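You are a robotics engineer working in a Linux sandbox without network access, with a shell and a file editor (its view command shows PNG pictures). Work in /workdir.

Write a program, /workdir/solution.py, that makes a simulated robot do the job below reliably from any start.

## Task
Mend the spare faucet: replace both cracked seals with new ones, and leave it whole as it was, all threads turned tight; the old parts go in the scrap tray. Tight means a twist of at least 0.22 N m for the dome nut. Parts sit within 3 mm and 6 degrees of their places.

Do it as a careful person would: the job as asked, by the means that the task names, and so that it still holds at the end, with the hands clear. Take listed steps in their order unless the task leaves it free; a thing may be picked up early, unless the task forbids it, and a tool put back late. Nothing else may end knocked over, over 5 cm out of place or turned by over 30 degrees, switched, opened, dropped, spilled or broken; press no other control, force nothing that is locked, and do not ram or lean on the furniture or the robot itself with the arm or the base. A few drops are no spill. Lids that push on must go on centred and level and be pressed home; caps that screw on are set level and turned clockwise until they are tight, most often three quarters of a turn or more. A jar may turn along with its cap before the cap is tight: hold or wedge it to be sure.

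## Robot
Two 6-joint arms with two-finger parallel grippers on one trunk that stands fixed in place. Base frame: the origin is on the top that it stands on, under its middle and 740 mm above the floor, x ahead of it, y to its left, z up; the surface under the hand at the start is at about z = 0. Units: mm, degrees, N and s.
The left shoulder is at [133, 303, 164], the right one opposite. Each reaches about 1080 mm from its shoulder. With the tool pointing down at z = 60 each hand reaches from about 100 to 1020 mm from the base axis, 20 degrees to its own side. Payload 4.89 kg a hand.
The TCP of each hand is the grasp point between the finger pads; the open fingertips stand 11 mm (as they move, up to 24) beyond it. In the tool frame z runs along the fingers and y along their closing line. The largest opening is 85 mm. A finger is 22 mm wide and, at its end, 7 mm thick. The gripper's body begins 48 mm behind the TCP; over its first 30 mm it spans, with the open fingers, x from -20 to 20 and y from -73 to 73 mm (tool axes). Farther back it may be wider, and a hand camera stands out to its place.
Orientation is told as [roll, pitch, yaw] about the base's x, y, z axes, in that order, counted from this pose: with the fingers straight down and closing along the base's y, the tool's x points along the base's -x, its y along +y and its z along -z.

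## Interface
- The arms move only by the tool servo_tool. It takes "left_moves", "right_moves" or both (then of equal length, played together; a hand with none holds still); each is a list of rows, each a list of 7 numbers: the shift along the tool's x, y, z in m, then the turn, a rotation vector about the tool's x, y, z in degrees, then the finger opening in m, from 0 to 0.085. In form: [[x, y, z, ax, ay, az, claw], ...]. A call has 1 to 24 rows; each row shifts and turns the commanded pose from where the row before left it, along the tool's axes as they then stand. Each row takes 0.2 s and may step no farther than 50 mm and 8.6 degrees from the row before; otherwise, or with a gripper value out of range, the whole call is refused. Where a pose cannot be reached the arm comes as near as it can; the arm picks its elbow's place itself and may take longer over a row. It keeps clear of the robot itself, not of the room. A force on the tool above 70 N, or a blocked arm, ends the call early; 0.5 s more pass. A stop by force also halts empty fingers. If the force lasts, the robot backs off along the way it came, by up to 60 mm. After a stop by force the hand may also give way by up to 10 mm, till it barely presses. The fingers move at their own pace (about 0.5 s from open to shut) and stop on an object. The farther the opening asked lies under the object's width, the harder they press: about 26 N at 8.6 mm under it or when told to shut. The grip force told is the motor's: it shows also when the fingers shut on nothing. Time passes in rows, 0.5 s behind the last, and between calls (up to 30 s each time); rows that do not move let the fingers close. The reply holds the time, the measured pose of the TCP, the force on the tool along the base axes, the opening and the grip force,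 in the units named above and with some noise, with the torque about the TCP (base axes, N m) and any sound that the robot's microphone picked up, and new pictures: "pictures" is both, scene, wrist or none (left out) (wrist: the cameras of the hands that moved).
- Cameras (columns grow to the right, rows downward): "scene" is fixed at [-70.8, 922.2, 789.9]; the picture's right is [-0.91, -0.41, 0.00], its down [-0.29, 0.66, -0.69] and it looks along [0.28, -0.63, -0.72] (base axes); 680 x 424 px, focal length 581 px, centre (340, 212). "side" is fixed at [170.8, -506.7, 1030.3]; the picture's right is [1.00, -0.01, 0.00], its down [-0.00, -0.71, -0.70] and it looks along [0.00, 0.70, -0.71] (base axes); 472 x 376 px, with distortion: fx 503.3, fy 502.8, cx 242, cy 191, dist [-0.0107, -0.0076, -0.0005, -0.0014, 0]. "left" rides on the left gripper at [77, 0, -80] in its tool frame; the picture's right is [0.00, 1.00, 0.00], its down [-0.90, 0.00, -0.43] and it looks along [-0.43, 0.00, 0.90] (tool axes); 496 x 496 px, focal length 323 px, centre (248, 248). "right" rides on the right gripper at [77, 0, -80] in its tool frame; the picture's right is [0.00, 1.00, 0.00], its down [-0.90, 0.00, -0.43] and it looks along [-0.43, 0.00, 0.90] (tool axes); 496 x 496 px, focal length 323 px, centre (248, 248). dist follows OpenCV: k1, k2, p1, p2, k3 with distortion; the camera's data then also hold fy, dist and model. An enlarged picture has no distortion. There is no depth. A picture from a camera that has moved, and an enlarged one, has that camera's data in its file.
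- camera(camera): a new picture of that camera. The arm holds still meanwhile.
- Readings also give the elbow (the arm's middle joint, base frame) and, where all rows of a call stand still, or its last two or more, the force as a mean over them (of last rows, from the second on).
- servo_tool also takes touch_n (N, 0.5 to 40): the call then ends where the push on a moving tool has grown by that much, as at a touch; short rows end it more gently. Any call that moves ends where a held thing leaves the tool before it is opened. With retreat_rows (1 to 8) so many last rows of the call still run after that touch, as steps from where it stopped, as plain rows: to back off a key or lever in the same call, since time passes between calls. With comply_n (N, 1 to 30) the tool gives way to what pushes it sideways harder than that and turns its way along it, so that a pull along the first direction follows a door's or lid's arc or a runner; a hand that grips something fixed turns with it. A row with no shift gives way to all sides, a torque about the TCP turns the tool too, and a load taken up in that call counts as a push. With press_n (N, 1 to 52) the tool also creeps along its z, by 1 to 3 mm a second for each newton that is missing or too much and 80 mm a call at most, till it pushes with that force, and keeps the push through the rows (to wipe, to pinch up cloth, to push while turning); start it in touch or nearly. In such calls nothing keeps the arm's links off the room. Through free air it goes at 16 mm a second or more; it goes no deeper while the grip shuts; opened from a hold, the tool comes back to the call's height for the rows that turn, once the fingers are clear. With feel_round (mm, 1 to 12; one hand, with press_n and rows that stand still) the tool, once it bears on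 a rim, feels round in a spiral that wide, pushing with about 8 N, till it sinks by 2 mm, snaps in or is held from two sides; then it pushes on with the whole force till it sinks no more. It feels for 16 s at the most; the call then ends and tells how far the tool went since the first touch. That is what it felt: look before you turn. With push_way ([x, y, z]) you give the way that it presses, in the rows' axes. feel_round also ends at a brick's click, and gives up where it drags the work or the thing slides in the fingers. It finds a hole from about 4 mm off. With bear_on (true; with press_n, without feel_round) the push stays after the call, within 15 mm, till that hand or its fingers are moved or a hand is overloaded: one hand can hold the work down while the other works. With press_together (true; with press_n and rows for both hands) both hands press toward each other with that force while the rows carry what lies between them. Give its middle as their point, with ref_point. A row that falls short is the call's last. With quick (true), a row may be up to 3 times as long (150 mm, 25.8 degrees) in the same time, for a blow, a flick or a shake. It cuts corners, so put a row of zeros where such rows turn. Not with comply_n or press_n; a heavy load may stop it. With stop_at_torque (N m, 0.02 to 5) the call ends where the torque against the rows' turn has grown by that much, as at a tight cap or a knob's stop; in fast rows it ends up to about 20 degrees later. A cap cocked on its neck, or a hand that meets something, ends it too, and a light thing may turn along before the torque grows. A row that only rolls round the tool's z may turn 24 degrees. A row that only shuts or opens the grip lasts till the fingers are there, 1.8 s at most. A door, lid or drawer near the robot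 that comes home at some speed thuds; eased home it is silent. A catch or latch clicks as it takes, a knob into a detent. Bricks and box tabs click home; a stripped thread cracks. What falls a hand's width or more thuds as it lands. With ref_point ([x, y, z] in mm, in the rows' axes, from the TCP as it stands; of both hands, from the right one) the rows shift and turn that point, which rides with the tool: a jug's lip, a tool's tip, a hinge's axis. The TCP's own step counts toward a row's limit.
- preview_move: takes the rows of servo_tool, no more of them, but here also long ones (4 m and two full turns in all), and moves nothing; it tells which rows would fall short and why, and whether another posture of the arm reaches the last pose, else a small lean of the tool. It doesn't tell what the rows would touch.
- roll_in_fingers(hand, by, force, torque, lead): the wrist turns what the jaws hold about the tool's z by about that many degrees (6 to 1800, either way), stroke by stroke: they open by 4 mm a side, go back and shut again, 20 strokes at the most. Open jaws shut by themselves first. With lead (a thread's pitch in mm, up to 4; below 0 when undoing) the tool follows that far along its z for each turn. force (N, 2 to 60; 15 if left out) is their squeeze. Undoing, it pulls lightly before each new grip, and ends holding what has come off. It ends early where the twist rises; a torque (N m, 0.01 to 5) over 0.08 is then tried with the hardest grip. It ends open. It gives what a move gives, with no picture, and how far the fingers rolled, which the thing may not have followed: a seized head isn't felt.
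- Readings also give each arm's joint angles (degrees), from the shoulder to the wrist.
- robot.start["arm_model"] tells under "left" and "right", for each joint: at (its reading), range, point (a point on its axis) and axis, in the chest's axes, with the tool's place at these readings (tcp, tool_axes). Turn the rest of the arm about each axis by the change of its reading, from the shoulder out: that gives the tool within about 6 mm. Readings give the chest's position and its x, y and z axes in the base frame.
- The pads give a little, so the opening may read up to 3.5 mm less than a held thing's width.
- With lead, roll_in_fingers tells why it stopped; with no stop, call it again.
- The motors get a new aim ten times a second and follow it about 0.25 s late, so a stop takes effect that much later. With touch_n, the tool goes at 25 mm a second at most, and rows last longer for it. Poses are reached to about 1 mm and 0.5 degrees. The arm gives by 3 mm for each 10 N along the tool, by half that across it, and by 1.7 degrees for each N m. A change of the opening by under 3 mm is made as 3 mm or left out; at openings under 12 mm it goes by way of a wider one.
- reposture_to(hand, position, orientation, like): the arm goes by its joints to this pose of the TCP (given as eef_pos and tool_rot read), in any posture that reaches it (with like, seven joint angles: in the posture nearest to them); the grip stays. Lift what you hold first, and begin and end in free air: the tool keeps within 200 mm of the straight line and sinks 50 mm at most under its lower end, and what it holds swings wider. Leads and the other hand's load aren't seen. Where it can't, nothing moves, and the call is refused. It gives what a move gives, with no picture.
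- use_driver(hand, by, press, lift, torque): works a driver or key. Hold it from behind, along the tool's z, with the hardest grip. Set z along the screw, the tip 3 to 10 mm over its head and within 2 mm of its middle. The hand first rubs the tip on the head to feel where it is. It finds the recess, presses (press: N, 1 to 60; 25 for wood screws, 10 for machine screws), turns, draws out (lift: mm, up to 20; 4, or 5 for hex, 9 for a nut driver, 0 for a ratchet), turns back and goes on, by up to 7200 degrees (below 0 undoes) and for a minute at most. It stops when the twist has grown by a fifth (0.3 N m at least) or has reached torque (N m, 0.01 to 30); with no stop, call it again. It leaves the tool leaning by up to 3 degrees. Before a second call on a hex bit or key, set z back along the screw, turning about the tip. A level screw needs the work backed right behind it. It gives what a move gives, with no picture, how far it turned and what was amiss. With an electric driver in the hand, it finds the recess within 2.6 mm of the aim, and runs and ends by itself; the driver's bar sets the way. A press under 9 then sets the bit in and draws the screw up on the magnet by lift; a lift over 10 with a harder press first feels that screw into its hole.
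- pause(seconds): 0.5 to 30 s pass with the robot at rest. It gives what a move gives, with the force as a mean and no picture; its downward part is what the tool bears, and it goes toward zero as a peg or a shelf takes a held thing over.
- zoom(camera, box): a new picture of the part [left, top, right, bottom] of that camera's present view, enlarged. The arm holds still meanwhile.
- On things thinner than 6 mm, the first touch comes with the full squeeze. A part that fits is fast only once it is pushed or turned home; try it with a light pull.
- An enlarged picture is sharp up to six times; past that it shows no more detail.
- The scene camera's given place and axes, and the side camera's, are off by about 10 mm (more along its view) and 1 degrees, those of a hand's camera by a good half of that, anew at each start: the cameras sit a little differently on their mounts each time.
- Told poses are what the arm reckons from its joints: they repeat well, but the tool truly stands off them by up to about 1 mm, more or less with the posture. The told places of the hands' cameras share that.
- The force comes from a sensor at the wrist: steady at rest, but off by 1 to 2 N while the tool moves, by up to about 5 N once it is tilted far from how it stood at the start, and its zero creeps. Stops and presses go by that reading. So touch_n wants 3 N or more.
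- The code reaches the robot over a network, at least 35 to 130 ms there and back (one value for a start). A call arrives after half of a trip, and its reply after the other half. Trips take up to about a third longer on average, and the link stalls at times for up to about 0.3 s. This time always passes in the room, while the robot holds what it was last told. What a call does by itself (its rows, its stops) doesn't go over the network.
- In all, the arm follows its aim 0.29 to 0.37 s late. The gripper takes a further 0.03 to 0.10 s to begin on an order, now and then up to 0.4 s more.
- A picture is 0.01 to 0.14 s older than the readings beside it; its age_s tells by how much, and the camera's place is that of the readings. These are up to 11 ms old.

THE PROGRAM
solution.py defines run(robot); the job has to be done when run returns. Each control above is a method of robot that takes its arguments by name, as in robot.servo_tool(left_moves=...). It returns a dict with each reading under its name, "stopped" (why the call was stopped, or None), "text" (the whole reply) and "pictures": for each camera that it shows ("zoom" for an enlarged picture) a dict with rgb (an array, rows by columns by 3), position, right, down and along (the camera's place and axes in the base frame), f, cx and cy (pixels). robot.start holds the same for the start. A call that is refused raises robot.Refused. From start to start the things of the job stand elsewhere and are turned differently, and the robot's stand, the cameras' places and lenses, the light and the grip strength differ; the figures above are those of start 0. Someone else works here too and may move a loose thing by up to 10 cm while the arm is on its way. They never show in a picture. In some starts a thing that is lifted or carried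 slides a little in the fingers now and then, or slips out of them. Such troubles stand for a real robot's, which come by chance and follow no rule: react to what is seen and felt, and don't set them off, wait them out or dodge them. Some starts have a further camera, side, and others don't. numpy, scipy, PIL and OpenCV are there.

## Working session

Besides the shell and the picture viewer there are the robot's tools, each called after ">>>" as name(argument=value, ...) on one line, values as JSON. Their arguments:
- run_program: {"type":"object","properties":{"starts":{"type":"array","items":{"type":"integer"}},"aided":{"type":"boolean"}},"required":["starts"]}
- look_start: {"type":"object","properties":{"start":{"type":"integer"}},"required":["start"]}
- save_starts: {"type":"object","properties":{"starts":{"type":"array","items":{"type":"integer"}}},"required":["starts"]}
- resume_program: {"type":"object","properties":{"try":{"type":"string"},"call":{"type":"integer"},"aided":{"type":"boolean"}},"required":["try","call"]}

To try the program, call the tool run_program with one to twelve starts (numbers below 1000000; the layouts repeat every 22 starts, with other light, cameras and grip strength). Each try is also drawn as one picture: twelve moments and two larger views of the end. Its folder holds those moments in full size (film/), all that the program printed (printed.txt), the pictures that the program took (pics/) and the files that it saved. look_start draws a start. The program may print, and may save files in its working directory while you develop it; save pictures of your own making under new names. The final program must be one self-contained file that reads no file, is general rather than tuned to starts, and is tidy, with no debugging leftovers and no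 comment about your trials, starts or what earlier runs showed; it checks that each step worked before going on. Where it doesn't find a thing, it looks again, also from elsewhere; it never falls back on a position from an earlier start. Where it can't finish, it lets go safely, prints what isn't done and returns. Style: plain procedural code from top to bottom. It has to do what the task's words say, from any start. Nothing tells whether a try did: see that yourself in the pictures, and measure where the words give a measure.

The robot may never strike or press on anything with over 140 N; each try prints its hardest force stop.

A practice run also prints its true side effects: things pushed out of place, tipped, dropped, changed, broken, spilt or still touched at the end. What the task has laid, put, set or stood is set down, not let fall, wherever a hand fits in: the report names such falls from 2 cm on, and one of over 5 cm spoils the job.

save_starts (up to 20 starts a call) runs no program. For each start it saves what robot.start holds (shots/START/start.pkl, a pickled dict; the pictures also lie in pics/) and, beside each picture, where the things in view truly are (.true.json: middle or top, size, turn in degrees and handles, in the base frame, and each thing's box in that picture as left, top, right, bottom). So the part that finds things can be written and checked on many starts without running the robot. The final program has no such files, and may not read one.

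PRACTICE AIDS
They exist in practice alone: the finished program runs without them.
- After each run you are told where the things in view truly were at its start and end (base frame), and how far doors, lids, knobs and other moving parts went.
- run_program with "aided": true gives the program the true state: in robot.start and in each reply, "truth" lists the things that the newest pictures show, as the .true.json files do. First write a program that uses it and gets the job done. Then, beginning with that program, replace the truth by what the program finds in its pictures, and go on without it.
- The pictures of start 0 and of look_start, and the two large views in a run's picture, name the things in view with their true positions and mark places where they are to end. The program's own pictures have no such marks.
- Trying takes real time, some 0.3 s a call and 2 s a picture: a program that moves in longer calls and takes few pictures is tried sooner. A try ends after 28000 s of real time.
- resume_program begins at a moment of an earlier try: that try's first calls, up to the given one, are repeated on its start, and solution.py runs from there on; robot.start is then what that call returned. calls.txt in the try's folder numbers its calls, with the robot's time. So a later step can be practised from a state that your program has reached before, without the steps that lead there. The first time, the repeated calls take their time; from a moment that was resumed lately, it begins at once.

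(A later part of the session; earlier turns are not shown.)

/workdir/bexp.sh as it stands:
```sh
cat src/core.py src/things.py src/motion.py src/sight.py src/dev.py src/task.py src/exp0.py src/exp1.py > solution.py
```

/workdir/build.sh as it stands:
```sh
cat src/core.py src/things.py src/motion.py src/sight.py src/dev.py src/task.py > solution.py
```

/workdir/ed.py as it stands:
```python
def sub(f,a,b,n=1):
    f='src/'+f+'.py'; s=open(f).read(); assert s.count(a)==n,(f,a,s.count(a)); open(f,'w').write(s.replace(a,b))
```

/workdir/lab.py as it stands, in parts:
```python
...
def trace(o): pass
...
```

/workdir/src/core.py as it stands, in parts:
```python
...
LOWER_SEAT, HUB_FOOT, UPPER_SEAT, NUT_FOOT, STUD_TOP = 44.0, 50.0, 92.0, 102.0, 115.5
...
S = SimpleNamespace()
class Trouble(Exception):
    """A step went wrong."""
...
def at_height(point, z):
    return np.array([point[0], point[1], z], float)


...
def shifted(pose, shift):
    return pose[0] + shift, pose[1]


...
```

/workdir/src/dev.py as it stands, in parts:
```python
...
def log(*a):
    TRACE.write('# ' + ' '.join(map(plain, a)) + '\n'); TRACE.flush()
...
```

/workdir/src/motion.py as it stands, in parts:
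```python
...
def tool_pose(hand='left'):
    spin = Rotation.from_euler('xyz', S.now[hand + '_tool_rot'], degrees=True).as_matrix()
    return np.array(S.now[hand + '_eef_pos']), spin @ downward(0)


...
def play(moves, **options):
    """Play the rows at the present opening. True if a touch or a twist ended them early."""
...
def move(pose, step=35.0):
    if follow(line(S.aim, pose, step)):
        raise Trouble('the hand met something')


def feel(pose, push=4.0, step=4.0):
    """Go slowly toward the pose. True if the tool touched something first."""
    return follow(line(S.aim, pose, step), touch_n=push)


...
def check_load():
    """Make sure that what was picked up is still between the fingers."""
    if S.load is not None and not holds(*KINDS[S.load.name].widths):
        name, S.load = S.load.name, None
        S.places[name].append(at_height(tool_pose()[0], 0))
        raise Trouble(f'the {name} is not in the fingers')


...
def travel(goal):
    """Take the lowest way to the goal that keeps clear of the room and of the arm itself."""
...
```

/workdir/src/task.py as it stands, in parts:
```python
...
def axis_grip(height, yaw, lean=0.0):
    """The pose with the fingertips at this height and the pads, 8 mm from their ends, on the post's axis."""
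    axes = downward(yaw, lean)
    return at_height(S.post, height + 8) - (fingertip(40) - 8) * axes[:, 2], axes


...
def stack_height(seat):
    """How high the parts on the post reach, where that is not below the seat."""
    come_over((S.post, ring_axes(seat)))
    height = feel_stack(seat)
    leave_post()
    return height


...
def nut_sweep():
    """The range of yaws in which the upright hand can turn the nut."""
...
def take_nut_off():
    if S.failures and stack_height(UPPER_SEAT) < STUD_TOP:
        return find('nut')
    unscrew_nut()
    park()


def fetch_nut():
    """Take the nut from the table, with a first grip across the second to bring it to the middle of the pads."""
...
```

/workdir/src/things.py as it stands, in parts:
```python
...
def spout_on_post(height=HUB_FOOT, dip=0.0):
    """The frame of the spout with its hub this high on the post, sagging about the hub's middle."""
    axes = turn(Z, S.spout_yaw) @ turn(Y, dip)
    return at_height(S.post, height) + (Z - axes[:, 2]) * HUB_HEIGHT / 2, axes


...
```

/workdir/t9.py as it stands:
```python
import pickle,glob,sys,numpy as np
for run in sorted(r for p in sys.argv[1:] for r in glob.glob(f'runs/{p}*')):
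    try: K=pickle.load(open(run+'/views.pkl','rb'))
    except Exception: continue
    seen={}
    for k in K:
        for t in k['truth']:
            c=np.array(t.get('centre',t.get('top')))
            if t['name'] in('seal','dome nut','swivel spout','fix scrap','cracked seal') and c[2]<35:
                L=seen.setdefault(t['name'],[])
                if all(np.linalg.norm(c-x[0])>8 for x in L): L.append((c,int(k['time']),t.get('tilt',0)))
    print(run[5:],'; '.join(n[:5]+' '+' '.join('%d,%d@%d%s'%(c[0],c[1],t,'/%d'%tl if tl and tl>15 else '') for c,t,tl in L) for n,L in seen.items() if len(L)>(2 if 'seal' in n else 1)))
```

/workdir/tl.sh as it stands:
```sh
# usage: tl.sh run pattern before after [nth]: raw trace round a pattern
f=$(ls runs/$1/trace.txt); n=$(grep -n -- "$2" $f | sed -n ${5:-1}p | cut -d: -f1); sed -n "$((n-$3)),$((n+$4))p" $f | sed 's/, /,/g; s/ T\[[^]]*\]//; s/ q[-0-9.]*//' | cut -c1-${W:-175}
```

>>> run_program(starts=[124], aided=true)

```text
start 124: the program ran to its end; ended at 395 s after 227 calls; force stops 0; side effects: none; picture: runs/071_start124/film.png
truly, at the start (base frame, mm): seal middle [212.0, 191.0, 5.0], turned -64.0 degrees; swivel spout middle [226.0, 455.0, 89.0], turned -114.0 degrees; seal middle [346.0, 91.0, 5.0], turned 82.0 degrees; dome nut middle [255.0, 520.0, 115.0], turned -90.0 degrees; cracked seal middle [255.0, 520.0, 97.0], turned -90.0 degrees; fix scrap top [347.0, 335.0, 4.0], turned -90.0 degrees; leaflet middle [552.0, 302.0, 133.0], turned -84.0 degrees; scrap tray middle [347.0, 335.0, 11.0], turned -90.0 degrees; spares block middle [250.0, 45.0, 10.0], turned -90.0 degrees; vent cap middle [315.0, -175.0, 8.0], turned -90.0 degrees
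truly, at the end (base frame, mm): seal middle [192.0, 265.0, 17.0], turned 30.0 degrees; swivel spout middle [226.0, 455.0, 89.0], turned -114.0 degrees; seal middle [156.0, 151.0, 5.0], turned -75.0 degrees; dome nut middle [255.0, 520.0, 115.0], turned -90.0 degrees; cracked seal middle [255.0, 520.0, 97.0], turned -90.0 degrees; fix scrap top [347.0, 335.0, 4.0], turned -90.0 degrees; spares block middle [250.0, 45.0, 10.0], turned -90.0 degrees; scrap tray middle [347.0, 335.0, 11.0], turned -90.0 degrees; leaflet middle [552.0, 302.0, 133.0], turned -84.0 degrees; vent cap middle [315.0, -175.0, 8.0], turned -90.0 degrees; seedling pot middle [240.0, -215.0, 24.0], turned -90.0 degrees; seedling pot middle [313.0, -335.0, 24.0], turned -90.0 degrees; seedling pot middle [313.0, -255.0, 24.0], turned -90.0 degrees; pot deck middle [435.0, -325.0, 13.0], turned -90.0 degrees; seedling pot middle [240.0, -375.0, 24.0], turned -90.0 degrees; seedling pot middle [240.0, -295.0, 24.0], turned -90.0 degrees
(0, 82.0) 0 0 > up
(90, 150.0) 90 330 > (0, 15.0) 0 0 > up
(90, 146.0) 90 326 > (0, -75.0) 0 0 > up
The faucet is mended.
```

```bash
cd /workdir && sh build.sh
```

```text
(no output)
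```

>>> run_program(starts=[132,133,134,135,136,137,138,139,140,141], aided=true)

```text
start 132: the program ran to its end; ended at 885 s after 527 calls; force stops 0; side effects: none; picture: runs/072_start132/film.png
truly, at the start (base frame, mm): seal middle [78.0, 102.0, 5.0], turned 112.0 degrees; swivel spout middle [226.0, 455.0, 89.0], turned -114.0 degrees; seal middle [356.0, 307.0, 5.0], turned 36.0 degrees; dome nut middle [255.0, 520.0, 115.0], turned -90.0 degrees; cracked seal middle [255.0, 520.0, 97.0], turned -90.0 degrees; fix scrap top [138.0, 256.0, 4.0], turned -43.0 degrees; spares block middle [250.0, 45.0, 10.0], turned -90.0 degrees; vent cap middle [315.0, -175.0, 8.0], turned -90.0 degrees; leaflet middle [577.0, 265.0, 133.0], turned -99.0 degrees; seedling pot middle [240.0, -215.0, 24.0], turned -90.0 degrees; seedling pot middle [313.0, -255.0, 24.0], turned -90.0 degrees
truly, at the end (base frame, mm): seal middle [256.0, 520.0, 97.0], turned 109.0 degrees; swivel spout middle [226.0, 455.0, 89.0], turned -115.0 degrees; seal middle [255.0, 520.0, 49.0], turned 2.0 degrees; dome nut middle [255.0, 520.0, 115.0], turned -20.0 degrees; cracked seal middle [117.0, 271.0, 9.0], turned 15.0 degrees; cracked seal middle [150.0, 236.0, 9.0], turned -29.0 degrees; fix scrap top [139.0, 255.0, 4.0], turned -43.0 degrees; scrap tray middle [139.0, 255.0, 11.0], turned -43.0 degrees; spares block middle [250.0, 45.0, 10.0], turned -90.0 degrees; leaflet middle [577.0, 265.0, 133.0], turned -99.0 degrees; seedling pot middle [313.0, -335.0, 24.0], turned -90.0 degrees; seedling pot middle [313.0, -255.0, 24.0], turned -90.0 degrees; pot deck middle [435.0, -325.0, 13.0], turned -90.0 degrees; seedling pot middle [240.0, -375.0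, 24.0], turned -90.0 degrees; seedling pot middle [240.0, -295.0, 24.0], turned -90.0 degrees; leaflet middle [629.0, -500.0, 133.0], turned -90.0 degrees
The faucet is mended.

start 133: the program ran to its end; ended at 963 s after 532 calls; force stops 0; side effects: none; picture: runs/072_start133/film.png
truly, at the start (base frame, mm): seal middle [445.0, 573.0, 5.0], turned -29.0 degrees; swivel spout middle [226.0, 555.0, 89.0], turned -114.0 degrees; seal middle [226.0, 7.0, 5.0], turned 22.0 degrees; dome nut middle [255.0, 620.0, 115.0], turned -90.0 degrees; cracked seal middle [255.0, 620.0, 97.0], turned -90.0 degrees; fix scrap top [205.0, 379.0, 4.0], turned 96.0 degrees; vent cap middle [315.0, -75.0, 8.0], turned -90.0 degrees; seedling pot middle [313.0, -155.0, 24.0], turned -90.0 degrees; seedling pot middle [240.0, -115.0, 24.0], turned -90.0 degrees; spares block middle [250.0, 145.0, 10.0], turned -90.0 degrees; seedling pot middle [240.0, -195.0, 24.0], turned -90.0 degrees; seedling pot middle [313.0, -235.0, 24.0], turned -90.0 degrees; pot deck middle [435.0, -225.0, 13.0], turned -90.0 degrees; leaflet middle [503.0, 315.0, 133.0], turned -89.0 degrees
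truly, at the end (base frame, mm): seal middle [256.0, 620.0, 97.0], turned -42.0 degrees; swivel spout middle [227.0, 555.0, 89.0], turned -114.0 degrees; seal middle [255.0, 620.0, 49.0], turned 65.0 degrees; dome nut middle [255.0, 620.0, 115.0], turned 40.0 degrees; cracked seal middle [206.0, 403.0, 9.0], turned -116.0 degrees; cracked seal middle [209.0, 353.0, 9.0], turned -146.0 degrees; fix scrap top [205.0, 379.0, 4.0], turned 96.0 degrees; scrap tray middle [205.0, 379.0, 11.0], turned 96.0 degrees; leaflet middle [503.0, 315.0, 133.0], turned -89.0 degrees; spares block middle [250.0, 145.0, 10.0], turned -90.0 degrees; leaflet middle [630.0, -400.0, 133.0], turned -90.0 degrees; seedling pot middle [313.0, -235.0, 24.0], turned -90.0 degrees; propagator trough middle [270.0, -440.0, 30.0], turned -90.0 degrees; seedling pot middle [240.0, -275.0, 24.0], turned -90.0 degrees; pot deck middle [435.0, -225.0, 13.0], turned -90.0 degrees
Trying to fit the lower new seal: the new seal is not in the fingers
Trying to put the dome nut on: the nut is not in the fingers
The faucet is mended.

start 134: the program ran to its end; ended at 850 s after 511 calls; force stops 0; side effects: none; picture: runs/072_start134/film.png
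truly, at the start (base frame, mm): seal middle [391.0, 203.0, 5.0], turned -143.0 degrees; swivel spout middle [226.0, 455.0, 89.0], turned -114.0 degrees; seal middle [360.0, 386.0, 5.0], turned -31.0 degrees; dome nut middle [255.0, 520.0, 115.0], turned -90.0 degrees; cracked seal middle [255.0, 520.0, 97.0], turned -90.0 degrees; fix scrap top [147.0, 213.0, 4.0], turned -99.0 degrees; leaflet middle [571.0, 267.0, 133.0], turned -83.0 degrees; spares block middle [250.0, 45.0, 10.0], turned -90.0 degrees; vent cap middle [315.0, -175.0, 8.0], turned -90.0 degrees
truly, at the end (base frame, mm): seal middle [256.0, 520.0, 97.0], turned 139.0 degrees; swivel spout middle [225.0, 455.0, 89.0], turned -115.0 degrees; seal middle [255.0, 519.0, 49.0], turned -90.0 degrees; dome nut middle [255.0, 520.0, 115.0], turned -93.0 degrees; cracked seal middle [156.0, 237.0, 9.0], turned 16.0 degrees; cracked seal middle [151.0, 188.0, 9.0], turned -26.0 degrees; fix scrap top [147.0, 213.0, 4.0], turned -99.0 degrees; scrap tray middle [147.0, 213.0, 11.0], turned -99.0 degrees; spares block middle [250.0, 45.0, 10.0], turned -90.0 degrees; leaflet middle [571.0, 267.0, 133.0], turned -83.0 degrees; seedling pot middle [313.0, -335.0, 24.0], turned -90.0 degrees; seedling pot middle [313.0, -255.0, 24.0], turned -90.0 degrees; pot deck middle [435.0, -325.0, 13.0], turned -90.0 degrees; seedling pot middle [240.0, -375.0, 24.0], turned -90.0 degrees; seedling pot middle [240.0, -295.0, 24.0], turned -90.0 degrees; leaflet middle [629.0, -500.0, 133.0], turned -90.0 degrees
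The faucet is mended.

start 135: the program ran to its end; ended at 1186 s after 638 calls; force stops 0; side effects: none; picture: runs/072_start135/film.png
truly, at the start (base frame, mm): seal middle [342.0, 36.0, 5.0], turned -170.0 degrees; swivel spout middle [226.0, 455.0, 89.0], turned -114.0 degrees; seal middle [146.0, 144.0, 5.0], turned -133.0 degrees; dome nut middle [255.0, 520.0, 115.0], turned -90.0 degrees; cracked seal middle [255.0, 520.0, 97.0], turned -90.0 degrees; fix scrap top [162.0, 296.0, 4.0], turned -8.0 degrees; leaflet middle [423.0, 327.0, 133.0], turned -94.0 degrees; spares block middle [250.0, 45.0, 10.0], turned -90.0 degrees
truly, at the end (base frame, mm): seal middle [256.0, 520.0, 97.0], turned 135.0 degrees; swivel spout middle [226.0, 455.0, 89.0], turned -114.0 degrees; dome nut middle [255.0, 520.0, 115.0], turned 2.0 degrees; cracked seal middle [136.0, 295.0, 9.0], turned -75.0 degrees; cracked seal middle [186.0, 290.0, 9.0], turned -62.0 degrees; fix scrap top [162.0, 296.0, 4.0], turned -8.0 degrees; scrap tray middle [162.0, 296.0, 11.0], turned -8.0 degrees; leaflet middle [423.0, 327.0, 133.0], turned -94.0 degrees; spares block middle [250.0, 45.0, 10.0], turned -90.0 degrees; seedling pot middle [313.0, -335.0, 24.0], turned -90.0 degrees; seedling pot middle [313.0, -255.0, 24.0], turned -90.0 degrees; pot deck middle [435.0, -325.0, 13.0], turned -90.0 degrees; seedling pot middle [240.0, -375.0, 24.0], turned -90.0 degrees; seedling pot middle [240.0, -295.0, 24.0], turned -90.0 degrees; leaflet middle [629.0, -500.0, 133.0], turned -90.0 degrees
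Trying to put the spout on: the spout does not go home
Trying to put the dome nut on: the nut does not go over the stud
Trying to put the dome nut on: the nut is not in the fingers
The faucet is mended.

start 136: the program ran to its end; ended at 993 s after 546 calls; force stops 0; side effects: none; picture: runs/072_start136/film.png
truly, at the start (base frame, mm): seal middle [106.0, 59.0, 5.0], turned -153.0 degrees; swivel spout middle [226.0, 455.0, 89.0], turned -114.0 degrees; seal middle [147.0, 155.0, 5.0], turned -96.0 degrees; dome nut middle [255.0, 520.0, 115.0], turned -90.0 degrees; cracked seal middle [255.0, 520.0, 97.0], turned -90.0 degrees; fix scrap top [219.0, 295.0, 4.0], turned 76.0 degrees; leaflet middle [463.0, 326.0, 133.0], turned -72.0 degrees; scrap tray middle [219.0, 295.0, 11.0], turned 76.0 degrees; spares block middle [250.0, 45.0, 10.0], turned -90.0 degrees; vent cap middle [315.0, -175.0, 8.0], turned -90.0 degrees; seedling pot middle [240.0, -215.0, 24.0], turned -90.0 degrees; seedling pot middle [313.0, -255.0, 24.0], turned -90.0 degrees
truly, at the end (base frame, mm): seal middle [255.0, 520.0, 49.0], turned -178.0 degrees; swivel spout middle [226.0, 455.0, 89.0], turned -115.0 degrees; seal middle [256.0, 520.0, 97.0], turned -150.0 degrees; dome nut middle [255.0, 520.0, 115.0], turned 115.0 degrees; cracked seal middle [229.0, 320.0, 9.0], turned 29.0 degrees; cracked seal middle [219.0, 271.0, 9.0], turned -32.0 degrees; fix scrap top [220.0, 295.0, 4.0], turned 76.0 degrees; scrap tray middle [220.0, 295.0, 11.0], turned 76.0 degrees; leaflet middle [463.0, 326.0, 133.0], turned -72.0 degrees; spares block middle [250.0, 45.0, 10.0], turned -90.0 degrees; seedling pot middle [313.0, -335.0, 24.0], turned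 -90.0 degrees; seedling pot middle [313.0, -255.0, 24.0], turned -90.0 degrees; pot deck middle [435.0, -325.0, 13.0], turned -90.0 degrees; seedling pot middle [240.0, -375.0, 24.0], turned -90.0 degrees; seedling pot middle [240.0, -295.0, 24.0], turned -90.0 degrees; leaflet middle [629.0, -500.0, 133.0], turned -90.0 degrees
Trying to put the dome nut on: the nut does not go over the stud
The faucet is mended.

start 137: the program ran to its end; ended at 976 s after 585 calls; force stops 0; side effects: none; picture: runs/072_start137/film.png
truly, at the start (base frame, mm): seal middle [99.0, 157.0, 5.0], turned -112.0 degrees; swivel spout middle [226.0, 455.0, 89.0], turned -114.0 degrees; seal middle [58.0, 274.0, 5.0], turned -44.0 degrees; dome nut middle [255.0, 520.0, 115.0], turned -90.0 degrees; cracked seal middle [255.0, 520.0, 97.0], turned -90.0 degrees; fix scrap top [301.0, 252.0, 4.0], turned -132.0 degrees; leaflet middle [504.0, 267.0, 133.0], turned -93.0 degrees; spares block middle [250.0, 45.0, 10.0], turned -90.0 degrees; vent cap middle [315.0, -175.0, 8.0], turned -90.0 degrees; scrap tray middle [301.0, 252.0, 11.0], turned -132.0 degrees; seedling pot middle [240.0, -215.0, 24.0], turned -90.0 degrees; seedling pot middle [313.0, -255.0, 24.0], turned -90.0 degrees
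truly, at the end (base frame, mm): seal middle [255.0, 519.0, 49.0], turned -7.0 degrees; swivel spout middle [226.0, 455.0, 89.0], turned -115.0 degrees; seal middle [256.0, 520.0, 97.0], turned 122.0 degrees; dome nut middle [255.0, 520.0, 115.0], turned -94.0 degrees; cracked seal middle [292.0, 229.0, 9.0], turned -75.0 degrees; cracked seal middle [322.0, 264.0, 9.0], turned -23.0 degrees; fix scrap top [301.0, 252.0, 4.0], turned -132.0 degrees; leaflet middle [504.0, 267.0, 133.0], turned -93.0 degrees; scrap tray middle [301.0, 252.0, 11.0], turned -132.0 degrees; spares block middle [250.0, 45.0, 10.0], turned -90.0 degrees; seedling pot middle [313.0, -335.0, 24.0], turned -90.0 degrees; seedling pot middle [313.0, -255.0, 24.0], turned -90.0 degrees; pot deck middle [435.0, -325.0, 13.0], turned -90.0 degrees; seedling pot middle [240.0, -375.0, 24.0], turned -90.0 degrees; seedling pot middle [240.0, -295.0, 24.0], turned -90.0 degrees; leaflet middle [629.0, -500.0, 133.0], turned -90.0 degrees
Trying to fit the lower new seal: the new seal is not in the fingers
The faucet is mended.

start 138: the program ran to its end; ended at 859 s after 471 calls; force stops 0; side effects: none; picture: runs/072_start138/film.png
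truly, at the start (base frame, mm): seal middle [333.0, 39.0, 5.0], turned 118.0 degrees; swivel spout middle [226.0, 555.0, 89.0], turned -114.0 degrees; seal middle [347.0, 164.0, 5.0], turned -50.0 degrees; dome nut middle [255.0, 620.0, 115.0], turned -90.0 degrees; cracked seal middle [255.0, 620.0, 97.0], turned -90.0 degrees; fix scrap top [315.0, 302.0, 4.0], turned 167.0 degrees; vent cap middle [315.0, -75.0, 8.0], turned -90.0 degrees; seedling pot middle [313.0, -155.0, 24.0], turned -90.0 degrees
truly, at the end (base frame, mm): seal middle [256.0, 620.0, 97.0], turned 88.0 degrees; swivel spout middle [227.0, 555.0, 89.0], turned -114.0 degrees; seal middle [255.0, 619.0, 49.0], turned -53.0 degrees; dome nut middle [255.0, 620.0, 115.0], turned -176.0 degrees; cracked seal middle [292.0, 302.0, 9.0], turned -75.0 degrees; cracked seal middle [336.0, 291.0, 9.0], turned -68.0 degrees; fix scrap top [315.0, 302.0, 4.0], turned 167.0 degrees; scrap tray middle [315.0, 302.0, 11.0], turned 167.0 degrees; spares block middle [250.0, 145.0, 10.0], turned -90.0 degrees; leaflet middle [517.0, 400.0, 133.0], turned -91.0 degrees; vent cap middle [315.0, -75.0, 8.0], turned -90.0 degrees; leaflet middle [630.0, -400.0, 133.0], turned -90.0 degrees; seedling pot middle [313.0, -235.0, 24.0], turned -90.0 degrees; seedling pot middle [240.0, -115.0, 24.0], turned -90.0 degrees; propagator trough middle [270.0, -440.0, 30.0], turned -90.0 degrees; seedling pot middle [240.0, -275.0, 24.0], turned -90.0 degrees
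The faucet is mended.

start 139: the program ran to its end; ended at 838 s after 480 calls; force stops 0; side effects: none; picture: runs/072_start139/film.png
truly, at the start (base frame, mm): seal middle [336.0, 232.0, 5.0], turned -139.0 degrees; swivel spout middle [226.0, 555.0, 89.0], turned -114.0 degrees; seal middle [325.0, 151.0, 5.0], turned 162.0 degrees; dome nut middle [255.0, 620.0, 115.0], turned -90.0 degrees; cracked seal middle [255.0, 620.0, 97.0], turned -90.0 degrees; fix scrap top [255.0, 396.0, 4.0], turned 82.0 degrees; leaflet middle [524.0, 312.0, 133.0], turned -103.0 degrees; vent cap middle [315.0, -75.0, 8.0], turned -90.0 degrees; spares block middle [250.0, 145.0, 10.0], turned -90.0 degrees; seedling pot middle [313.0, -155.0, 24.0], turned -90.0 degrees; seedling pot middle [240.0, -115.0, 24.0], turned -90.0 degrees; pot deck middle [435.0, -225.0, 13.0], turned -90.0 degrees; seedling pot middle [240.0, -195.0, 24.0], turned -90.0 degrees
truly, at the end (base frame, mm): seal middle [256.0, 620.0, 97.0], turned 165.0 degrees; swivel spout middle [227.0, 555.0, 89.0], turned -114.0 degrees; seal middle [255.0, 620.0, 49.0], turned 154.0 degrees; dome nut middle [255.0, 620.0, 115.0], turned 154.0 degrees; cracked seal middle [257.0, 373.0, 9.0], turned -6.0 degrees; cracked seal middle [263.0, 417.0, 9.0], turned -154.0 degrees; fix scrap top [255.0, 396.0, 4.0], turned 82.0 degrees; scrap tray middle [255.0, 396.0, 11.0], turned 82.0 degrees; spares block middle [250.0, 145.0, 10.0], turned -90.0 degrees; leaflet middle [524.0, 312.0, 133.0], turned -103.0 degrees; leaflet middle [630.0, -400.0, 133.0], turned -90.0 degrees; seedling pot middle [313.0, -235.0, 24.0], turned -90.0 degrees; propagator trough middle [270.0, -440.0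, 30.0], turned -90.0 degrees; seedling pot middle [240.0, -275.0, 24.0], turned -90.0 degrees; pot deck middle [435.0, -225.0, 13.0], turned -90.0 degrees
The faucet is mended.

start 140: the program ran to its end; ended at 987 s after 572 calls; force stops 0; side effects: none; picture: runs/072_start140/film.png
truly, at the start (base frame, mm): seal middle [247.0, 336.0, 5.0], turned 76.0 degrees; swivel spout middle [226.0, 455.0, 89.0], turned -114.0 degrees; seal middle [334.0, 74.0, 5.0], turned -114.0 degrees; dome nut middle [255.0, 520.0, 115.0], turned -90.0 degrees; cracked seal middle [255.0, 520.0, 97.0], turned -90.0 degrees; fix scrap top [153.0, 208.0, 4.0], turned 72.0 degrees; leaflet middle [514.0, 345.0, 133.0], turned -111.0 degrees; spares block middle [250.0, 45.0, 10.0], turned -90.0 degrees; scrap tray middle [153.0, 208.0, 11.0], turned 72.0 degrees
truly, at the end (base frame, mm): seal middle [256.0, 520.0, 97.0], turned -24.0 degrees; swivel spout middle [226.0, 455.0, 89.0], turned -115.0 degrees; seal middle [255.0, 520.0, 49.0], turned -118.0 degrees; dome nut middle [255.0, 520.0, 115.0], turned -66.0 degrees; cracked seal middle [166.0, 230.0, 9.0], turned 0.0 degrees; cracked seal middle [153.0, 184.0, 9.0], turned -23.0 degrees; fix scrap top [153.0, 208.0, 4.0], turned 72.0 degrees; scrap tray middle [153.0, 208.0, 11.0], turned 72.0 degrees; spares block middle [250.0, 45.0, 10.0], turned -90.0 degrees; leaflet middle [514.0, 345.0, 133.0], turned -111.0 degrees; seedling pot middle [313.0, -335.0, 24.0], turned -90.0 degrees; seedling pot middle [313.0, -255.0, 24.0], turned -90.0 degrees; pot deck middle [435.0, -325.0, 13.0], turned -90.0 degrees; seedling pot middle [240.0, -375.0, 24.0], turned -90.0 degrees; seedling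 pot middle [240.0, -295.0, 24.0], turned -90.0 degrees; leaflet middle [629.0, -500.0, 133.0], turned -90.0 degrees
The faucet is mended.

start 141: the program ran to its end; ended at 999 s after 585 calls; force stops 0; side effects: none; picture: runs/072_start141/film.png
truly, at the start (base frame, mm): seal middle [307.0, 328.0, 5.0], turned -157.0 degrees; swivel spout middle [226.0, 455.0, 89.0], turned -114.0 degrees; seal middle [238.0, 283.0, 5.0], turned 22.0 degrees; dome nut middle [255.0, 520.0, 115.0], turned -90.0 degrees; cracked seal middle [255.0, 520.0, 97.0], turned -90.0 degrees; fix scrap top [145.0, 167.0, 4.0], turned 100.0 degrees; leaflet middle [492.0, 316.0, 133.0], turned -90.0 degrees; spares block middle [250.0, 45.0, 10.0], turned -90.0 degrees; vent cap middle [315.0, -175.0, 8.0], turned -90.0 degrees
truly, at the end (base frame, mm): seal middle [256.0, 520.0, 97.0], turned -92.0 degrees; swivel spout middle [226.0, 455.0, 89.0], turned -114.0 degrees; seal middle [255.0, 520.0, 49.0], turned -58.0 degrees; dome nut middle [255.0, 520.0, 115.0], turned -33.0 degrees; cracked seal middle [148.0, 191.0, 9.0], turned -75.0 degrees; cracked seal middle [155.0, 145.0, 9.0], turned -23.0 degrees; fix scrap top [145.0, 167.0, 4.0], turned 100.0 degrees; scrap tray middle [145.0, 167.0, 11.0], turned 100.0 degrees; spares block middle [250.0, 45.0, 10.0], turned -90.0 degrees; leaflet middle [492.0, 316.0, 133.0], turned -90.0 degrees; seedling pot middle [313.0, -335.0, 24.0], turned -90.0 degrees; seedling pot middle [313.0, -255.0, 24.0], turned -90.0 degrees; pot deck middle [435.0, -325.0, 13.0], turned -90.0 degrees; seedling pot middle [240.0, -375.0, 24.0], turned -90.0 degrees; seedling pot middle [240.0, -295.0, 24.0], turned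 -90.0 degrees; leaflet middle [629.0, -500.0, 133.0], turned -90.0 degrees
Trying to fit the upper new seal: the new seal is not in the fingers
The faucet is mended.
```

```bash
cd /workdir && python3 t9.py 072; for r in runs/072*; do echo "$r: $(grep -A70 '^# held' $r/trace.txt | grep '^# held\|^# probe\|^# slid' | sed 's/# held.*centre: \(\[[^]]*\]\).*yaw: \([-0-9.]*\).*tilt: \([0-9]*\).*top_z: \(.*\)}.*/\1 \2 t\3 \4/; s/# held.*/held?/; s/\.00//g; s/# probe//; s/, /,/g; s/# slid to/S/' | head -10 | tr '\n' ' ' | cut -c1-170)"; done; grep -h "nut met" runs/072*/trace.txt | sed 's/.*\[//; s/\]//; s/, /,/g' | tr '\n' ' '
```

```text
072_start132 
072_start133 seal 445,573@7 226,7@7 531,780@633; dome  428,720@269 357,696@708
072_start134 
072_start135 dome  418,682@328 482,746@858 348,683@895; swive 498,784@419 431,887@632
072_start136 dome  481,746@314 524,788@695
072_start137 seal 99,157@7 58,274@7 105,209@442 157,153@484 536,678@663
072_start138 
072_start139 
072_start140 seal 247,336@7 334,74@7 558,694@624
072_start141 seal 307,328@7 238,283@7 322,771@460 585,709@638
runs/072_start132: [305,469,164] -46 t3 [121,206]  [3.25,-2.47]  [1.20,-4.95] S 18.70  [0.49,-0.50]  [-0,-0.14] S 10.80  [0.35,-0.21]  [0.64,0.14] S 0.10 
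runs/072_start133: [259,548,164] -87 t3 [121,207]  [2.29,-2.52]  [1.19,-5.11] S 14.50  [0.19,-0.60]  [0.69,-0.02] S -0.60 
runs/072_start134: [305,470,163] -45 t3 [120,206]  [4.60,-1.06]  [1.72,-4.44] S 35.60  [0.64,-1.06]  [0.77,-0.14] S 18.30  [0.21,0.07]  [0.78,0.14] S -0.10 
runs/072_start135: [288,457,160] -64 t5 [114,206]  [2.09,-2.28]  [6.67,-0.05] S 26.27  [0.09,-0.67]  [0.08,-0.36] S 24.47  [0.49,-0.49]  [0.09,-0.09] S 24.17 
runs/072_start136: [294,460,162] -57 t2 [119,205]  [3.39,-2.97]  [1.80,-3.86] S 1.37 
runs/072_start137: [304,471,164] -46 t3 [121,207]  [3.46,-3.47]  [3.68,-2.40] S 13.70  [0.35,0.14]  [0,-0.14] S 0.30 
runs/072_start138: [259,550,162] -87 t2 [120,205]  [4.57,-2.30]  [3.46,-2.46] S 0 S -0.30 
runs/072_start139: [259,550,162] -88 t3 [119,206]  [3.38,-2.82]  [2.41,-3.58] S 21.70  [0.28,-0.39]  [0.49,-0.11] S 6.90  [0.10,0]  [0.40,0] S 0.70 
runs/072_start140: [306,470,163] -45 t3 [120,206]  [3.32,-2.55]  [1.56,-4.60] S 18.40  [0.21,-0.28]  [0.49,-0.07] S -0.20 
runs/072_start141: [305,470,162] -45 t3 [119,206]  [3.33,-2.48]  [2.20,-3.68] S 41.20  [2.40,-3.18]  [2.54,-1.98] S 40.80  [2.48,-3.33]  [4.09,-2.13] S -0.10 
0.2,0.4,5.7 0.2,0.1,5.8 0.2,0.1,4.9 0.3,0.3,11.6 0.3,0.3,5.4 0.4,0.5,12.1 0.1,0.2,6.3 0.1,-0.1,5.8 0.2,-0.0,5.6 -0.4,0.3,5.8 -0.0,-0.1,6.1 0.1,-0.1,5.7 
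```

```bash
cd /workdir && for x in "133 seal" "137 seal" "141 seal" "133 nut" "135 nut"; do set -- $x; echo "-- $x"; W=120 sh tl.sh 072_start$1 "TROUBLE.*$2 is not" 7 0 | grep -v "sight\|view" | sed 's/ e\[[^]]*\]//'; done
```

```text
-- 133 seal
# again new seal [0.8,-0.1,0.0] 0.61 1.00
419.9 p[225.8,7.5,39.8] r[-0.2,0.1,165.3] F[-0.1,0.4,0.5] w48.4/0.1  
423.0 p[226.1,8.1,21.1] r[-0.1,0.1,165.3] F[-0.2,-0.1,1.2] w48.4/0.0 {'touch_n': 3} stopped in row 13 (le
# table at -1.57 lean 0.00
423.9 p[225.9,8.0,24.4] r[-0.2,0.1,165.3] F[0.1,-0.2,0.1] w48.4/0.1  
425.1 p[226.1,8.0,25.6] r[-0.2,0.2,165.3] F[0.1,0.2,2.8] w23.8/4.3  
426.4 p[226.2,8.0,74.0] r[-0.2,0.1,165.3] F[-0.4,-0.3,-0.4] w22.2/0.0  stopped in row 3 (left hand): the
# TROUBLE the new seal is not in the fingers [226.2,8.0,74.0]
-- 137 seal
# again new seal [-0.3,0.3,0.0] 0.51 1.00
416.5 p[100.0,156.8,40.3] r[0.1,-0.2,0.3] F[-0.3,-0.3,0.4] w48.4/0.2  
419.1 p[100.3,156.6,24.7] r[0.1,-0.3,0.3] F[0.4,-0.2,0.6] w48.4/0.0 {'touch_n': 3} stopped in row 10 (lef
# table at 2.02 lean 0.00
420.0 p[100.2,156.8,27.8] r[0.1,-0.3,0.3] F[-0.7,-1.0,-0.2] w48.4/0.1  
421.1 p[100.2,156.8,27.7] r[0.1,-0.3,0.3] F[-0.5,-1.0,-0.2] w22.4/0.1  
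# TROUBLE the new seal is not in the fingers [100.2,156.8,27.7]
-- 141 seal
# again new seal [-0.8,-0.6,0.0] 0.70 1.00
648.5 p[585.7,710.6,40.7] r[0.0,-0.3,90.4] F[0.7,0.6,-0.1] w48.0/0.1  
651.4 p[585.6,710.6,21.6] r[0.0,-0.3,90.4] F[0.6,0.6,0.2] w48.0/0.0 {'touch_n': 3} stopped in row 12 (le
# table at -1.07 lean 0.00
652.3 p[585.6,710.7,24.8] r[0.0,-0.4,90.4] F[0.8,0.2,-0.6] w48.0/0.1  
653.4 p[585.5,710.7,24.9] r[0.0,-0.4,90.4] F[0.1,0.0,1.5] w22.7/4.8  
654.9 p[585.6,710.5,74.7] r[-0.1,-0.4,90.4] F[0.8,0.7,-1.1] w21.1/0.0  stopped in row 3 (left hand): the
# TROUBLE the new seal is not in the fingers [585.6,710.5,74.7]
-- 133 nut
684.5 p[426.5,723.0,23.8] r[0.1,0.0,-89.9] F[-0.6,0.2,0.7] w60.5/0.0 {'touch_n': 5} 
685.7 p[426.4,722.9,23.7] r[0.1,0.0,-89.9] F[0.0,-0.1,0.2] w40.2/18.9  
686.8 p[426.4,722.9,23.7] r[0.1,0.0,-89.9] F[-0.1,0.1,0.4] w60.5/0.1  
688.6 p[426.4,722.9,23.7] r[0.2,0.0,0.2] F[-0.2,-0.1,0.3] w60.5/0.0  
689.7 p[426.4,723.0,23.8] r[0.2,0.0,0.1] F[-0.3,0.4,1.0] w40.2/40.2  
691.2 p[426.3,722.8,73.5] r[0.2,0.0,0.1] F[-0.4,0.1,-0.6] w40.2/39.9  
694.4 p[344.8,693.5,133.8] r[-0.1,-0.2,76.6] F[-0.1,0.4,-0.1] w25.4/0.0  stopped in row 12 (left hand
# TROUBLE the nut is not in the fingers [344.8,693.5,133.8]
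-- 135 nut
871.6 p[482.4,746.9,23.2] r[-0.2,-0.2,-45.2] F[-0.4,-0.1,0.7] w59.7/0.0 {'touch_n': 5} 
872.8 p[482.4,747.0,23.6] r[-0.1,-0.2,-45.2] F[-0.2,-0.4,1.5] w39.5/19.1  
873.9 p[482.4,746.9,23.5] r[-0.1,-0.2,-45.2] F[0.2,-0.2,0.4] w60.0/0.1  
875.7 p[482.4,747.0,23.4] r[-0.3,0.1,45.0] F[-0.4,-0.1,0.3] w60.0/0.1  
876.8 p[482.4,747.0,23.6] r[-0.2,0.1,45.0] F[-0.7,0.1,0.9] w39.5/32.8  
878.4 p[482.1,747.0,73.2] r[-0.3,0.1,45.0] F[-0.5,-0.1,-1.0] w39.5/33.6  
881.0 p[399.8,687.8,149.9] r[0.1,0.2,103.1] F[-0.2,-0.7,0.6] w24.7/0.0  stopped in row 10 (left han
# TROUBLE the nut is not in the fingers [399.8,687.8,149.9]
```

```bash
cd /workdir && for s in 135 136; do W=120 sh tl.sh 072_start$s "TROUBLE the nut does not go" 17 0 | grep -v "sight\|view" | sed 's/ e\[[^]]*\]//' | cut -c1-95; grep "^# post" runs/072_start$s/trace.txt | tr '\n' ' ' | sed 's/# post//g; s/, 0.0//g'; echo; done
```

```text
# located nut [420.3,685.8,0.0] 0.00 0 0.52 [TRUE,[418.00,682.00,14.00],-36.00,0]
800.8 p[450.3,658.1,159.0] r[-0.1,-4.5,135.2] F[-0.5,-0.2,0.1] w60.0/0.0  
802.6 p[420.5,686.4,84.2] r[-0.3,0.1,120.0] F[0.2,-0.6,0.3] w60.0/0.0  
# again nut [-1.1,-3.4,0.0] 0.85 1.00
803.7 p[420.5,686.1,55.4] r[-0.2,0.1,120.0] F[0.0,-0.1,0.4] w60.0/0.1  
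805.9 p[420.7,686.5,23.6] r[-0.3,0.1,120.0] F[-0.7,-0.7,0.6] w60.0/0.1 {'touch_n': 5} 
807.3 p[420.6,686.4,23.7] r[-0.3,0.1,120.0] F[-0.3,-0.9,0.6] w39.5/18.7  
808.4 p[420.6,686.4,23.7] r[-0.3,0.1,120.0] F[0.0,-0.9,0.4] w60.0/0.0  
810.2 p[420.6,686.5,23.5] r[0.3,0.1,-149.9] F[-0.1,-0.2,0.6] w60.0/0.1  
811.4 p[420.6,686.5,23.5] r[0.4,0.1,-149.9] F[-0.1,-0.4,0.3] w39.5/32.9  
812.9 p[420.5,686.2,73.7] r[0.3,0.0,-149.9] F[-0.7,0.1,-0.7] w39.5/32.6  
816.0 p[256.0,520.8,163.9] r[0.1,0.2,-129.9] F[0.2,0.0,0.2] w39.5/32.6  
816.9 p[255.9,519.9,141.9] r[0.1,0.2,-129.9] F[-0.3,-0.5,-0.2] w39.5/32.5  
818.8 p[255.8,520.5,135.9] r[0.1,0.2,-129.9] F[-0.9,-0.8,0.2] w39.5/32.5 {'touch_n': 4} stopped
# nut met the stud at [0.3,0.3,11.6]
# TROUBLE the nut does not go over the stud [255.8,520.5,135.9]
 [255.7, 519.9]  [255.5, 519.9]  [255.5, 520.1]  [255.5, 520.1]  [255.5, 520.2]  [255.2, 520.1]  [255.6, 520.2]  [255.6, 520.2]  [255.7, 520.2]  [255.2, 520.1]  [255.5, 520.2]  [255.3, 520.3]  [255.3, 520.5]  [255.2, 520.1]  [255.3, 520.3]  [255.4, 520.6]  [255.3, 520.2] 
# located nut [481.2,746.3,0.0] 0.00 0 0.68 [TRUE,[481.00,746.00,14.00],-49.00,0]
642.6 p[470.3,786.7,157.8] r[0.2,-4.5,-75.2] F[-0.4,-0.7,0.0] w60.0/0.0  
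644.4 p[481.6,745.3,82.6] r[0.2,-0.1,-75.2] F[-0.4,-0.2,0.3] w60.0/0.1  
# again nut [-0.5,2.1,0.0] 0.44 1.00
645.6 p[481.1,747.1,55.1] r[-0.2,0.0,-74.8] F[-0.3,-0.3,-0.4] w60.0/0.0  
647.8 p[481.1,746.9,23.1] r[-0.2,0.0,-74.8] F[-0.6,-0.7,-0.1] w60.0/0.1 {'touch_n': 5} 
649.0 p[481.2,746.9,23.3] r[-0.2,0.0,-74.8] F[0.0,-0.2,0.1] w40.0/18.2  
650.1 p[481.1,746.9,23.3] r[-0.2,0.0,-74.8] F[-0.4,-0.4,0.1] w60.4/0.0  
651.9 p[481.1,746.8,23.2] r[0.1,0.1,15.1] F[-0.3,-0.4,0.1] w60.4/0.0  
653.1 p[481.0,746.9,23.2] r[0.0,0.1,15.0] F[-0.4,-0.1,0.1] w40.0/37.5  
654.7 p[480.8,746.9,73.3] r[0.1,0.1,15.0] F[-0.3,-0.3,-0.9] w40.0/37.5  
658.2 p[255.3,520.2,164.9] r[0.0,0.2,25.3] F[0.1,-0.2,-0.8] w40.0/38.0  
659.2 p[255.0,519.8,143.1] r[0.1,0.2,25.3] F[-0.8,-0.7,-0.4] w40.0/37.9  
661.3 p[255.2,520.4,136.4] r[0.0,0.2,25.3] F[-0.6,-0.5,-0.7] w40.0/38.1 {'touch_n': 4} stopped 
# nut met the stud at [0.4,0.5,12.1]
# TROUBLE the nut does not go over the stud [255.2,520.4,136.4]
 [255.1, 519.6]  [255.3, 519.7]  [255.3, 519.8]  [254.7, 520.0]  [254.8, 519.9]  [254.8, 519.9]  [254.9, 519.9]  [254.9, 519.9]  [254.8, 519.9]  [254.8, 519.9]  [254.8, 519.9]  [254.8, 520.1]  [254.8, 520.2]  [254.8, 520.2]  [254.9, 520.3]  [254.9, 520.3]  [254.9, 520.4]  [254.9, 520.3] 
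```

```bash
cd /workdir && for r in runs/068* runs/069* runs/072*; do python3 - $r <<'EOF'
import sys,re
L=open(sys.argv[1]+'/trace.txt').read().split('\n')
f=[float(l.split()[2]) for l in L if l.startswith('# felt')]; s=[float(l.split()[2]) for l in L if l.startswith('# swivelled')]
lo=[l for l in L if l.startswith('# loosen')][0].split()[2]
print(sys.argv[1][-3:],lo,'%.1f sw%+.1f end%+.1f'%(f[0],s[-1]-f[0],f[-1]-f[0]),end=' | ')
EOF
done
```

```text
110 26 -114.0 sw+1.7 end+0.3 | 117 0 -113.9 sw+1.1 end+0.5 | 118 26 -113.6 sw+1.3 end+0.1 | 119 26 -114.1 sw+1.1 end-0.7 | 120 26 -113.7 sw+0.9 end-0.6 | 121 0 -114.3 sw+1.1 end+0.7 | 122 26 -113.5 sw+0.8 end-0.8 | 123 0 -114.2 sw+0.9 end+0.6 | 124 26 -114.0 sw+1.5 end+0.6 | 125 26 -113.8 sw+1.2 end-0.2 | 126 26 -113.7 sw+1.5 end+0.1 | 127 0 -114.0 sw+1.4 end+0.9 | 128 0 -114.0 sw+1.2 end+0.9 | 129 0 -114.1 sw+1.1 end+0.8 | 130 26 -113.9 sw+1.3 end-0.8 | 131 26 -113.7 sw+1.1 end+0.2 | 132 26 -113.9 sw+1.6 end+0.4 | 133 0 -113.9 sw+1.0 end+0.8 | 134 26 -113.5 sw+1.1 end-0.7 | 135 26 -113.6 sw+1.4 end+0.5 | 136 26 -113.8 sw+1.4 end+0.2 | 137 26 -113.7 sw+1.0 end-0.1 | 138 0 -114.2 sw+1.0 end+0.4 | 139 0 -114.0 sw+1.1 end+0.6 | 140 26 -113.7 sw+1.2 end-0.4 | 141 26 -113.5 sw+1.5 end+0.2 | 
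```

```bash
cd /workdir && cat > e1.py <<'EOF'
from ed import sub
sub('task',"spout_on_post(STUD_TOP + 6, -1.5)","spout_on_post(STUD_TOP + 6, 1.5)")
sub('task','''def put_nut_on():
    """Run the nut down to about where it was eased to, so that the spout can still swivel."""
    if S.failures and stack_height(UPPER_SEAT) > STUD_TOP:
        take_nut_off()
    fetch_nut()
    sweep = nut_sweep()
    pose = axis_grip(NUT_FOOT + 0.5, sweep[1])
    travel(shifted(pose, 40 * Z))
    move(shifted(pose, 18 * Z))
    feel(pose, 4, 1.5)
    log('nut met the stud at', tool_pose()[0] - pose[0])  # DEV
    check_load()
    if tool_pose()[0][2] > pose[0][2] + 10:
        raise Trouble('the nut does not go over the stud')
    S.load, proud = None, 3.0
''','''def set_nut_on_stud(pose):
    """Bring the nut down to the start of its thread. If it lands on the stud's end, feel round for the way in."""
    def is_on():
        check_load()
        log('nut met the stud at', tool_pose()[0] - pose[0])  # DEV
        return tool_pose()[0][2] < pose[0][2] + 9
    travel(shifted(pose, 40 * Z))
    move(shifted(pose, 18 * Z))
    feel(pose, 4, 1.5)
    if not is_on():
        play([[0] * 6] * 2, press_n=6, feel_round=4)
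        S.aim = tool_pose()
        if not is_on():
            raise Trouble('the nut does not go over the stud')
        S.load = None
        fingers(54)
        move((at_height(pose[0], S.aim[0][2]), pose[1]))
        fingers(25)
    S.load = None


def put_nut_on():
    """Run the nut down to about where it was eased to, so that the spout can still swivel."""
    if S.failures and stack_height(UPPER_SEAT) > STUD_TOP:
        take_nut_off()
    fetch_nut()
    sweep = nut_sweep()
    pose, proud = axis_grip(NUT_FOOT + 0.5, sweep[1]), 3.0
    set_nut_on_stud(pose)
''')
sub('task',"- S.home)) > 3.5","- S.home)) > 4")
EOF
python3 e1.py; cp src/exp1.py old/exp1_flip.py; cat > src/exp1.py <<'EOF'


OFF = [2.0, -3.0, 3.5]
_fingers = fingers
def fingers(opening):
    if opening == 25 and S.aim[0][2] < 40 and OFF:
        move(shifted(S.aim, OFF.pop(0) * S.aim[1][:, 0]))
    _fingers(opening)

JOB = JOB[:8] + 3 * (('on', put_nut_on), ('off', take_nut_off))
EOF
sh bexp.sh
```

```text
(no output)
```

>>> run_program(starts=[136], aided=true)

```text
start 136: the program ran to its end; ended at 1087 s after 684 calls; force stops 0; side effects: none; picture: runs/073_start136/film.png
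truly, at the start (base frame, mm): seal middle [106.0, 59.0, 5.0], turned -153.0 degrees; swivel spout middle [226.0, 455.0, 89.0], turned -114.0 degrees; seal middle [147.0, 155.0, 5.0], turned -96.0 degrees; dome nut middle [255.0, 520.0, 115.0], turned -90.0 degrees; cracked seal middle [255.0, 520.0, 97.0], turned -90.0 degrees; fix scrap top [219.0, 295.0, 4.0], turned 76.0 degrees; leaflet middle [463.0, 326.0, 133.0], turned -72.0 degrees; scrap tray middle [219.0, 295.0, 11.0], turned 76.0 degrees; spares block middle [250.0, 45.0, 10.0], turned -90.0 degrees; vent cap middle [315.0, -175.0, 8.0], turned -90.0 degrees; seedling pot middle [240.0, -215.0, 24.0], turned -90.0 degrees; seedling pot middle [313.0, -255.0, 24.0], turned -90.0 degrees
truly, at the end (base frame, mm): seal middle [106.0, 59.0, 5.0], turned -153.0 degrees; swivel spout middle [293.0, 459.0, 87.0], turned -58.0 degrees; seal middle [147.0, 155.0, 5.0], turned -96.0 degrees; dome nut middle [525.0, 789.0, 14.0], turned -18.0 degrees; cracked seal middle [255.0, 519.0, 98.0], turned -33.0 degrees; fix scrap top [219.0, 295.0, 4.0], turned 76.0 degrees; seedling pot middle [313.0, -335.0, 24.0], turned -90.0 degrees; seedling pot middle [313.0, -255.0, 24.0], turned -90.0 degrees; pot deck middle [435.0, -325.0, 13.0], turned -90.0 degrees; seedling pot middle [240.0, -375.0, 24.0], turned -90.0 degrees; seedling pot middle [240.0, -295.0, 24.0], turned -90.0 degrees; leaflet middle [629.0, -500.0, 133.0], turned -90.0 degrees
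The faucet is mended.
```

```bash
cd /workdir && grep -A5 "feel_round" runs/073*/trace.txt | sed 's/, /,/g; s/ q[-0-9.]*//; s/ T\[[^]]*\]//; s/ r\[[^]]*\]//' | cut -c1-260 | head -24; grep "nut met\|nut top\|^# ==\|TROUB" runs/073*/trace.txt | tail -22 | cut -c1-60
```

```text
333.3 p[252.8,519.0,130.5] F[-0.5,0.0,0.4] w39.6/37.6 e[-1.6,-1.1,-7.2] {'press_n': 6,'feel_round': 4} stopped in row 2 (left hand): it sank and bears again,or is held from | the left tool went since the first touch: [-1.2,-0.8,-6.8]
# nut met the stud at [-1.8,-0.9,6.2]
334.5 p[252.8,519.0,130.4] F[-0.2,0.1,-0.1] w54.4/0.1 e[0.0,0.0,-0.1]  
335.4 p[254.4,520.0,130.1] F[-0.5,-0.1,0.5] w54.4/0.1 e[-0.2,0.1,-0.4]  
336.6 p[254.7,519.9,130.4] F[-0.3,-0.4,1.0] w39.6/37.9 e[0.1,0.0,-0.1]  
338.8 p[254.9,520.1,129.9] F[0.5,0.2,2.9] w39.6/37.1 e[0.3,0.2,-0.6] {'press_n': 4,'stop_at_torque': 0.2} 
--
591.1 p[257.4,521.4,130.7] F[0.3,0.0,1.1] w40.0/38.1 e[2.6,1.1,-8.1] {'press_n': 6,'feel_round': 4} stopped in row 2 (left hand): it sank and bears again,or is held from | the left tool went since the first touch: [2.6,1.0,-8.3]
# nut met the stud at [2.6,1.4,6.4]
592.3 p[257.4,521.4,130.7] F[-0.2,-0.3,-0.1] w54.0/0.0 e[0.0,0.0,0.0]  
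593.3 p[254.6,520.0,130.8] F[-0.1,-0.4,0.1] w54.0/0.0 e[-0.2,-0.0,0.1]  
594.5 p[254.8,520.2,131.0] F[-0.1,-0.2,-0.1] w40.0/37.7 e[0.0,0.2,0.3]  
596.6 p[254.9,520.2,130.5] F[-0.7,-0.8,2.5] w40.0/37.8 e[0.1,0.2,-0.2] {'press_n': 4,'stop_at_torque': 0.2} 
--
849.4 p[251.6,518.6,130.5] F[0.0,-0.3,0.3] w39.6/37.8 e[-2.5,-2.2,-8.5] {'press_n': 6,'feel_round': 4} stopped in row 2 (left hand): it sank and bears again,or is held from | the left tool went since the first touch: [-2.7,-2.2,-8.3]
# nut met the stud at [-3.0,-1.4,6.2]
850.5 p[251.6,518.5,130.4] F[-0.5,-0.8,-0.4] w54.4/0.1 e[0.0,-0.1,-0.1]  
851.5 p[254.9,520.4,130.6] F[-1.0,-0.9,-0.4] w54.4/0.1 e[0.3,0.4,0.1]  
852.7 p[255.0,520.2,130.7] F[-0.3,-1.7,0.7] w39.6/37.4 e[0.4,0.2,0.2]  
854.9 p[255.0,520.2,130.2] F[-1.0,-1.7,5.3] w39.6/38.1 e[0.4,0.2,-0.3] {'press_n': 4,'stop_at_torque': 0.2} 
# == ease the dome nut 0 88.50
# == swivel the spout aside 0 133.70
# nut top 129.90 [0.1, 0.8, 0.4]
# == take the dome nut off 0 162.40
# == on 0 299.70
# nut met the stud at [-0.2, 0.2, 13.4]
# nut met the stud at [-1.8, -0.9, 6.2]
# nut top 131.50 [-0.1, 0.0, 0.2]
# nut top 130.10 [-0.3, -0.2, 0.6]
# == off 0 426.50
# == on 0 556.00
# nut met the stud at [0.0, 0.3, 14.5]
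# nut met the stud at [2.6, 1.4, 6.4]
# nut top 131.40 [-0.6, -0.3, 0.3]
# nut top 130.40 [0.0, 0.1, 0.2]
# == off 0 681.00
# == on 0 814.00
# nut met the stud at [-0.5, 0.8, 14.7]
# nut met the stud at [-3.0, -1.4, 6.2]
# nut top 131.40 [-0.3, -0.9, 0.2]
# nut top 130.30 [-0.2, -0.6, 0.4]
# == off 0 941.00
```

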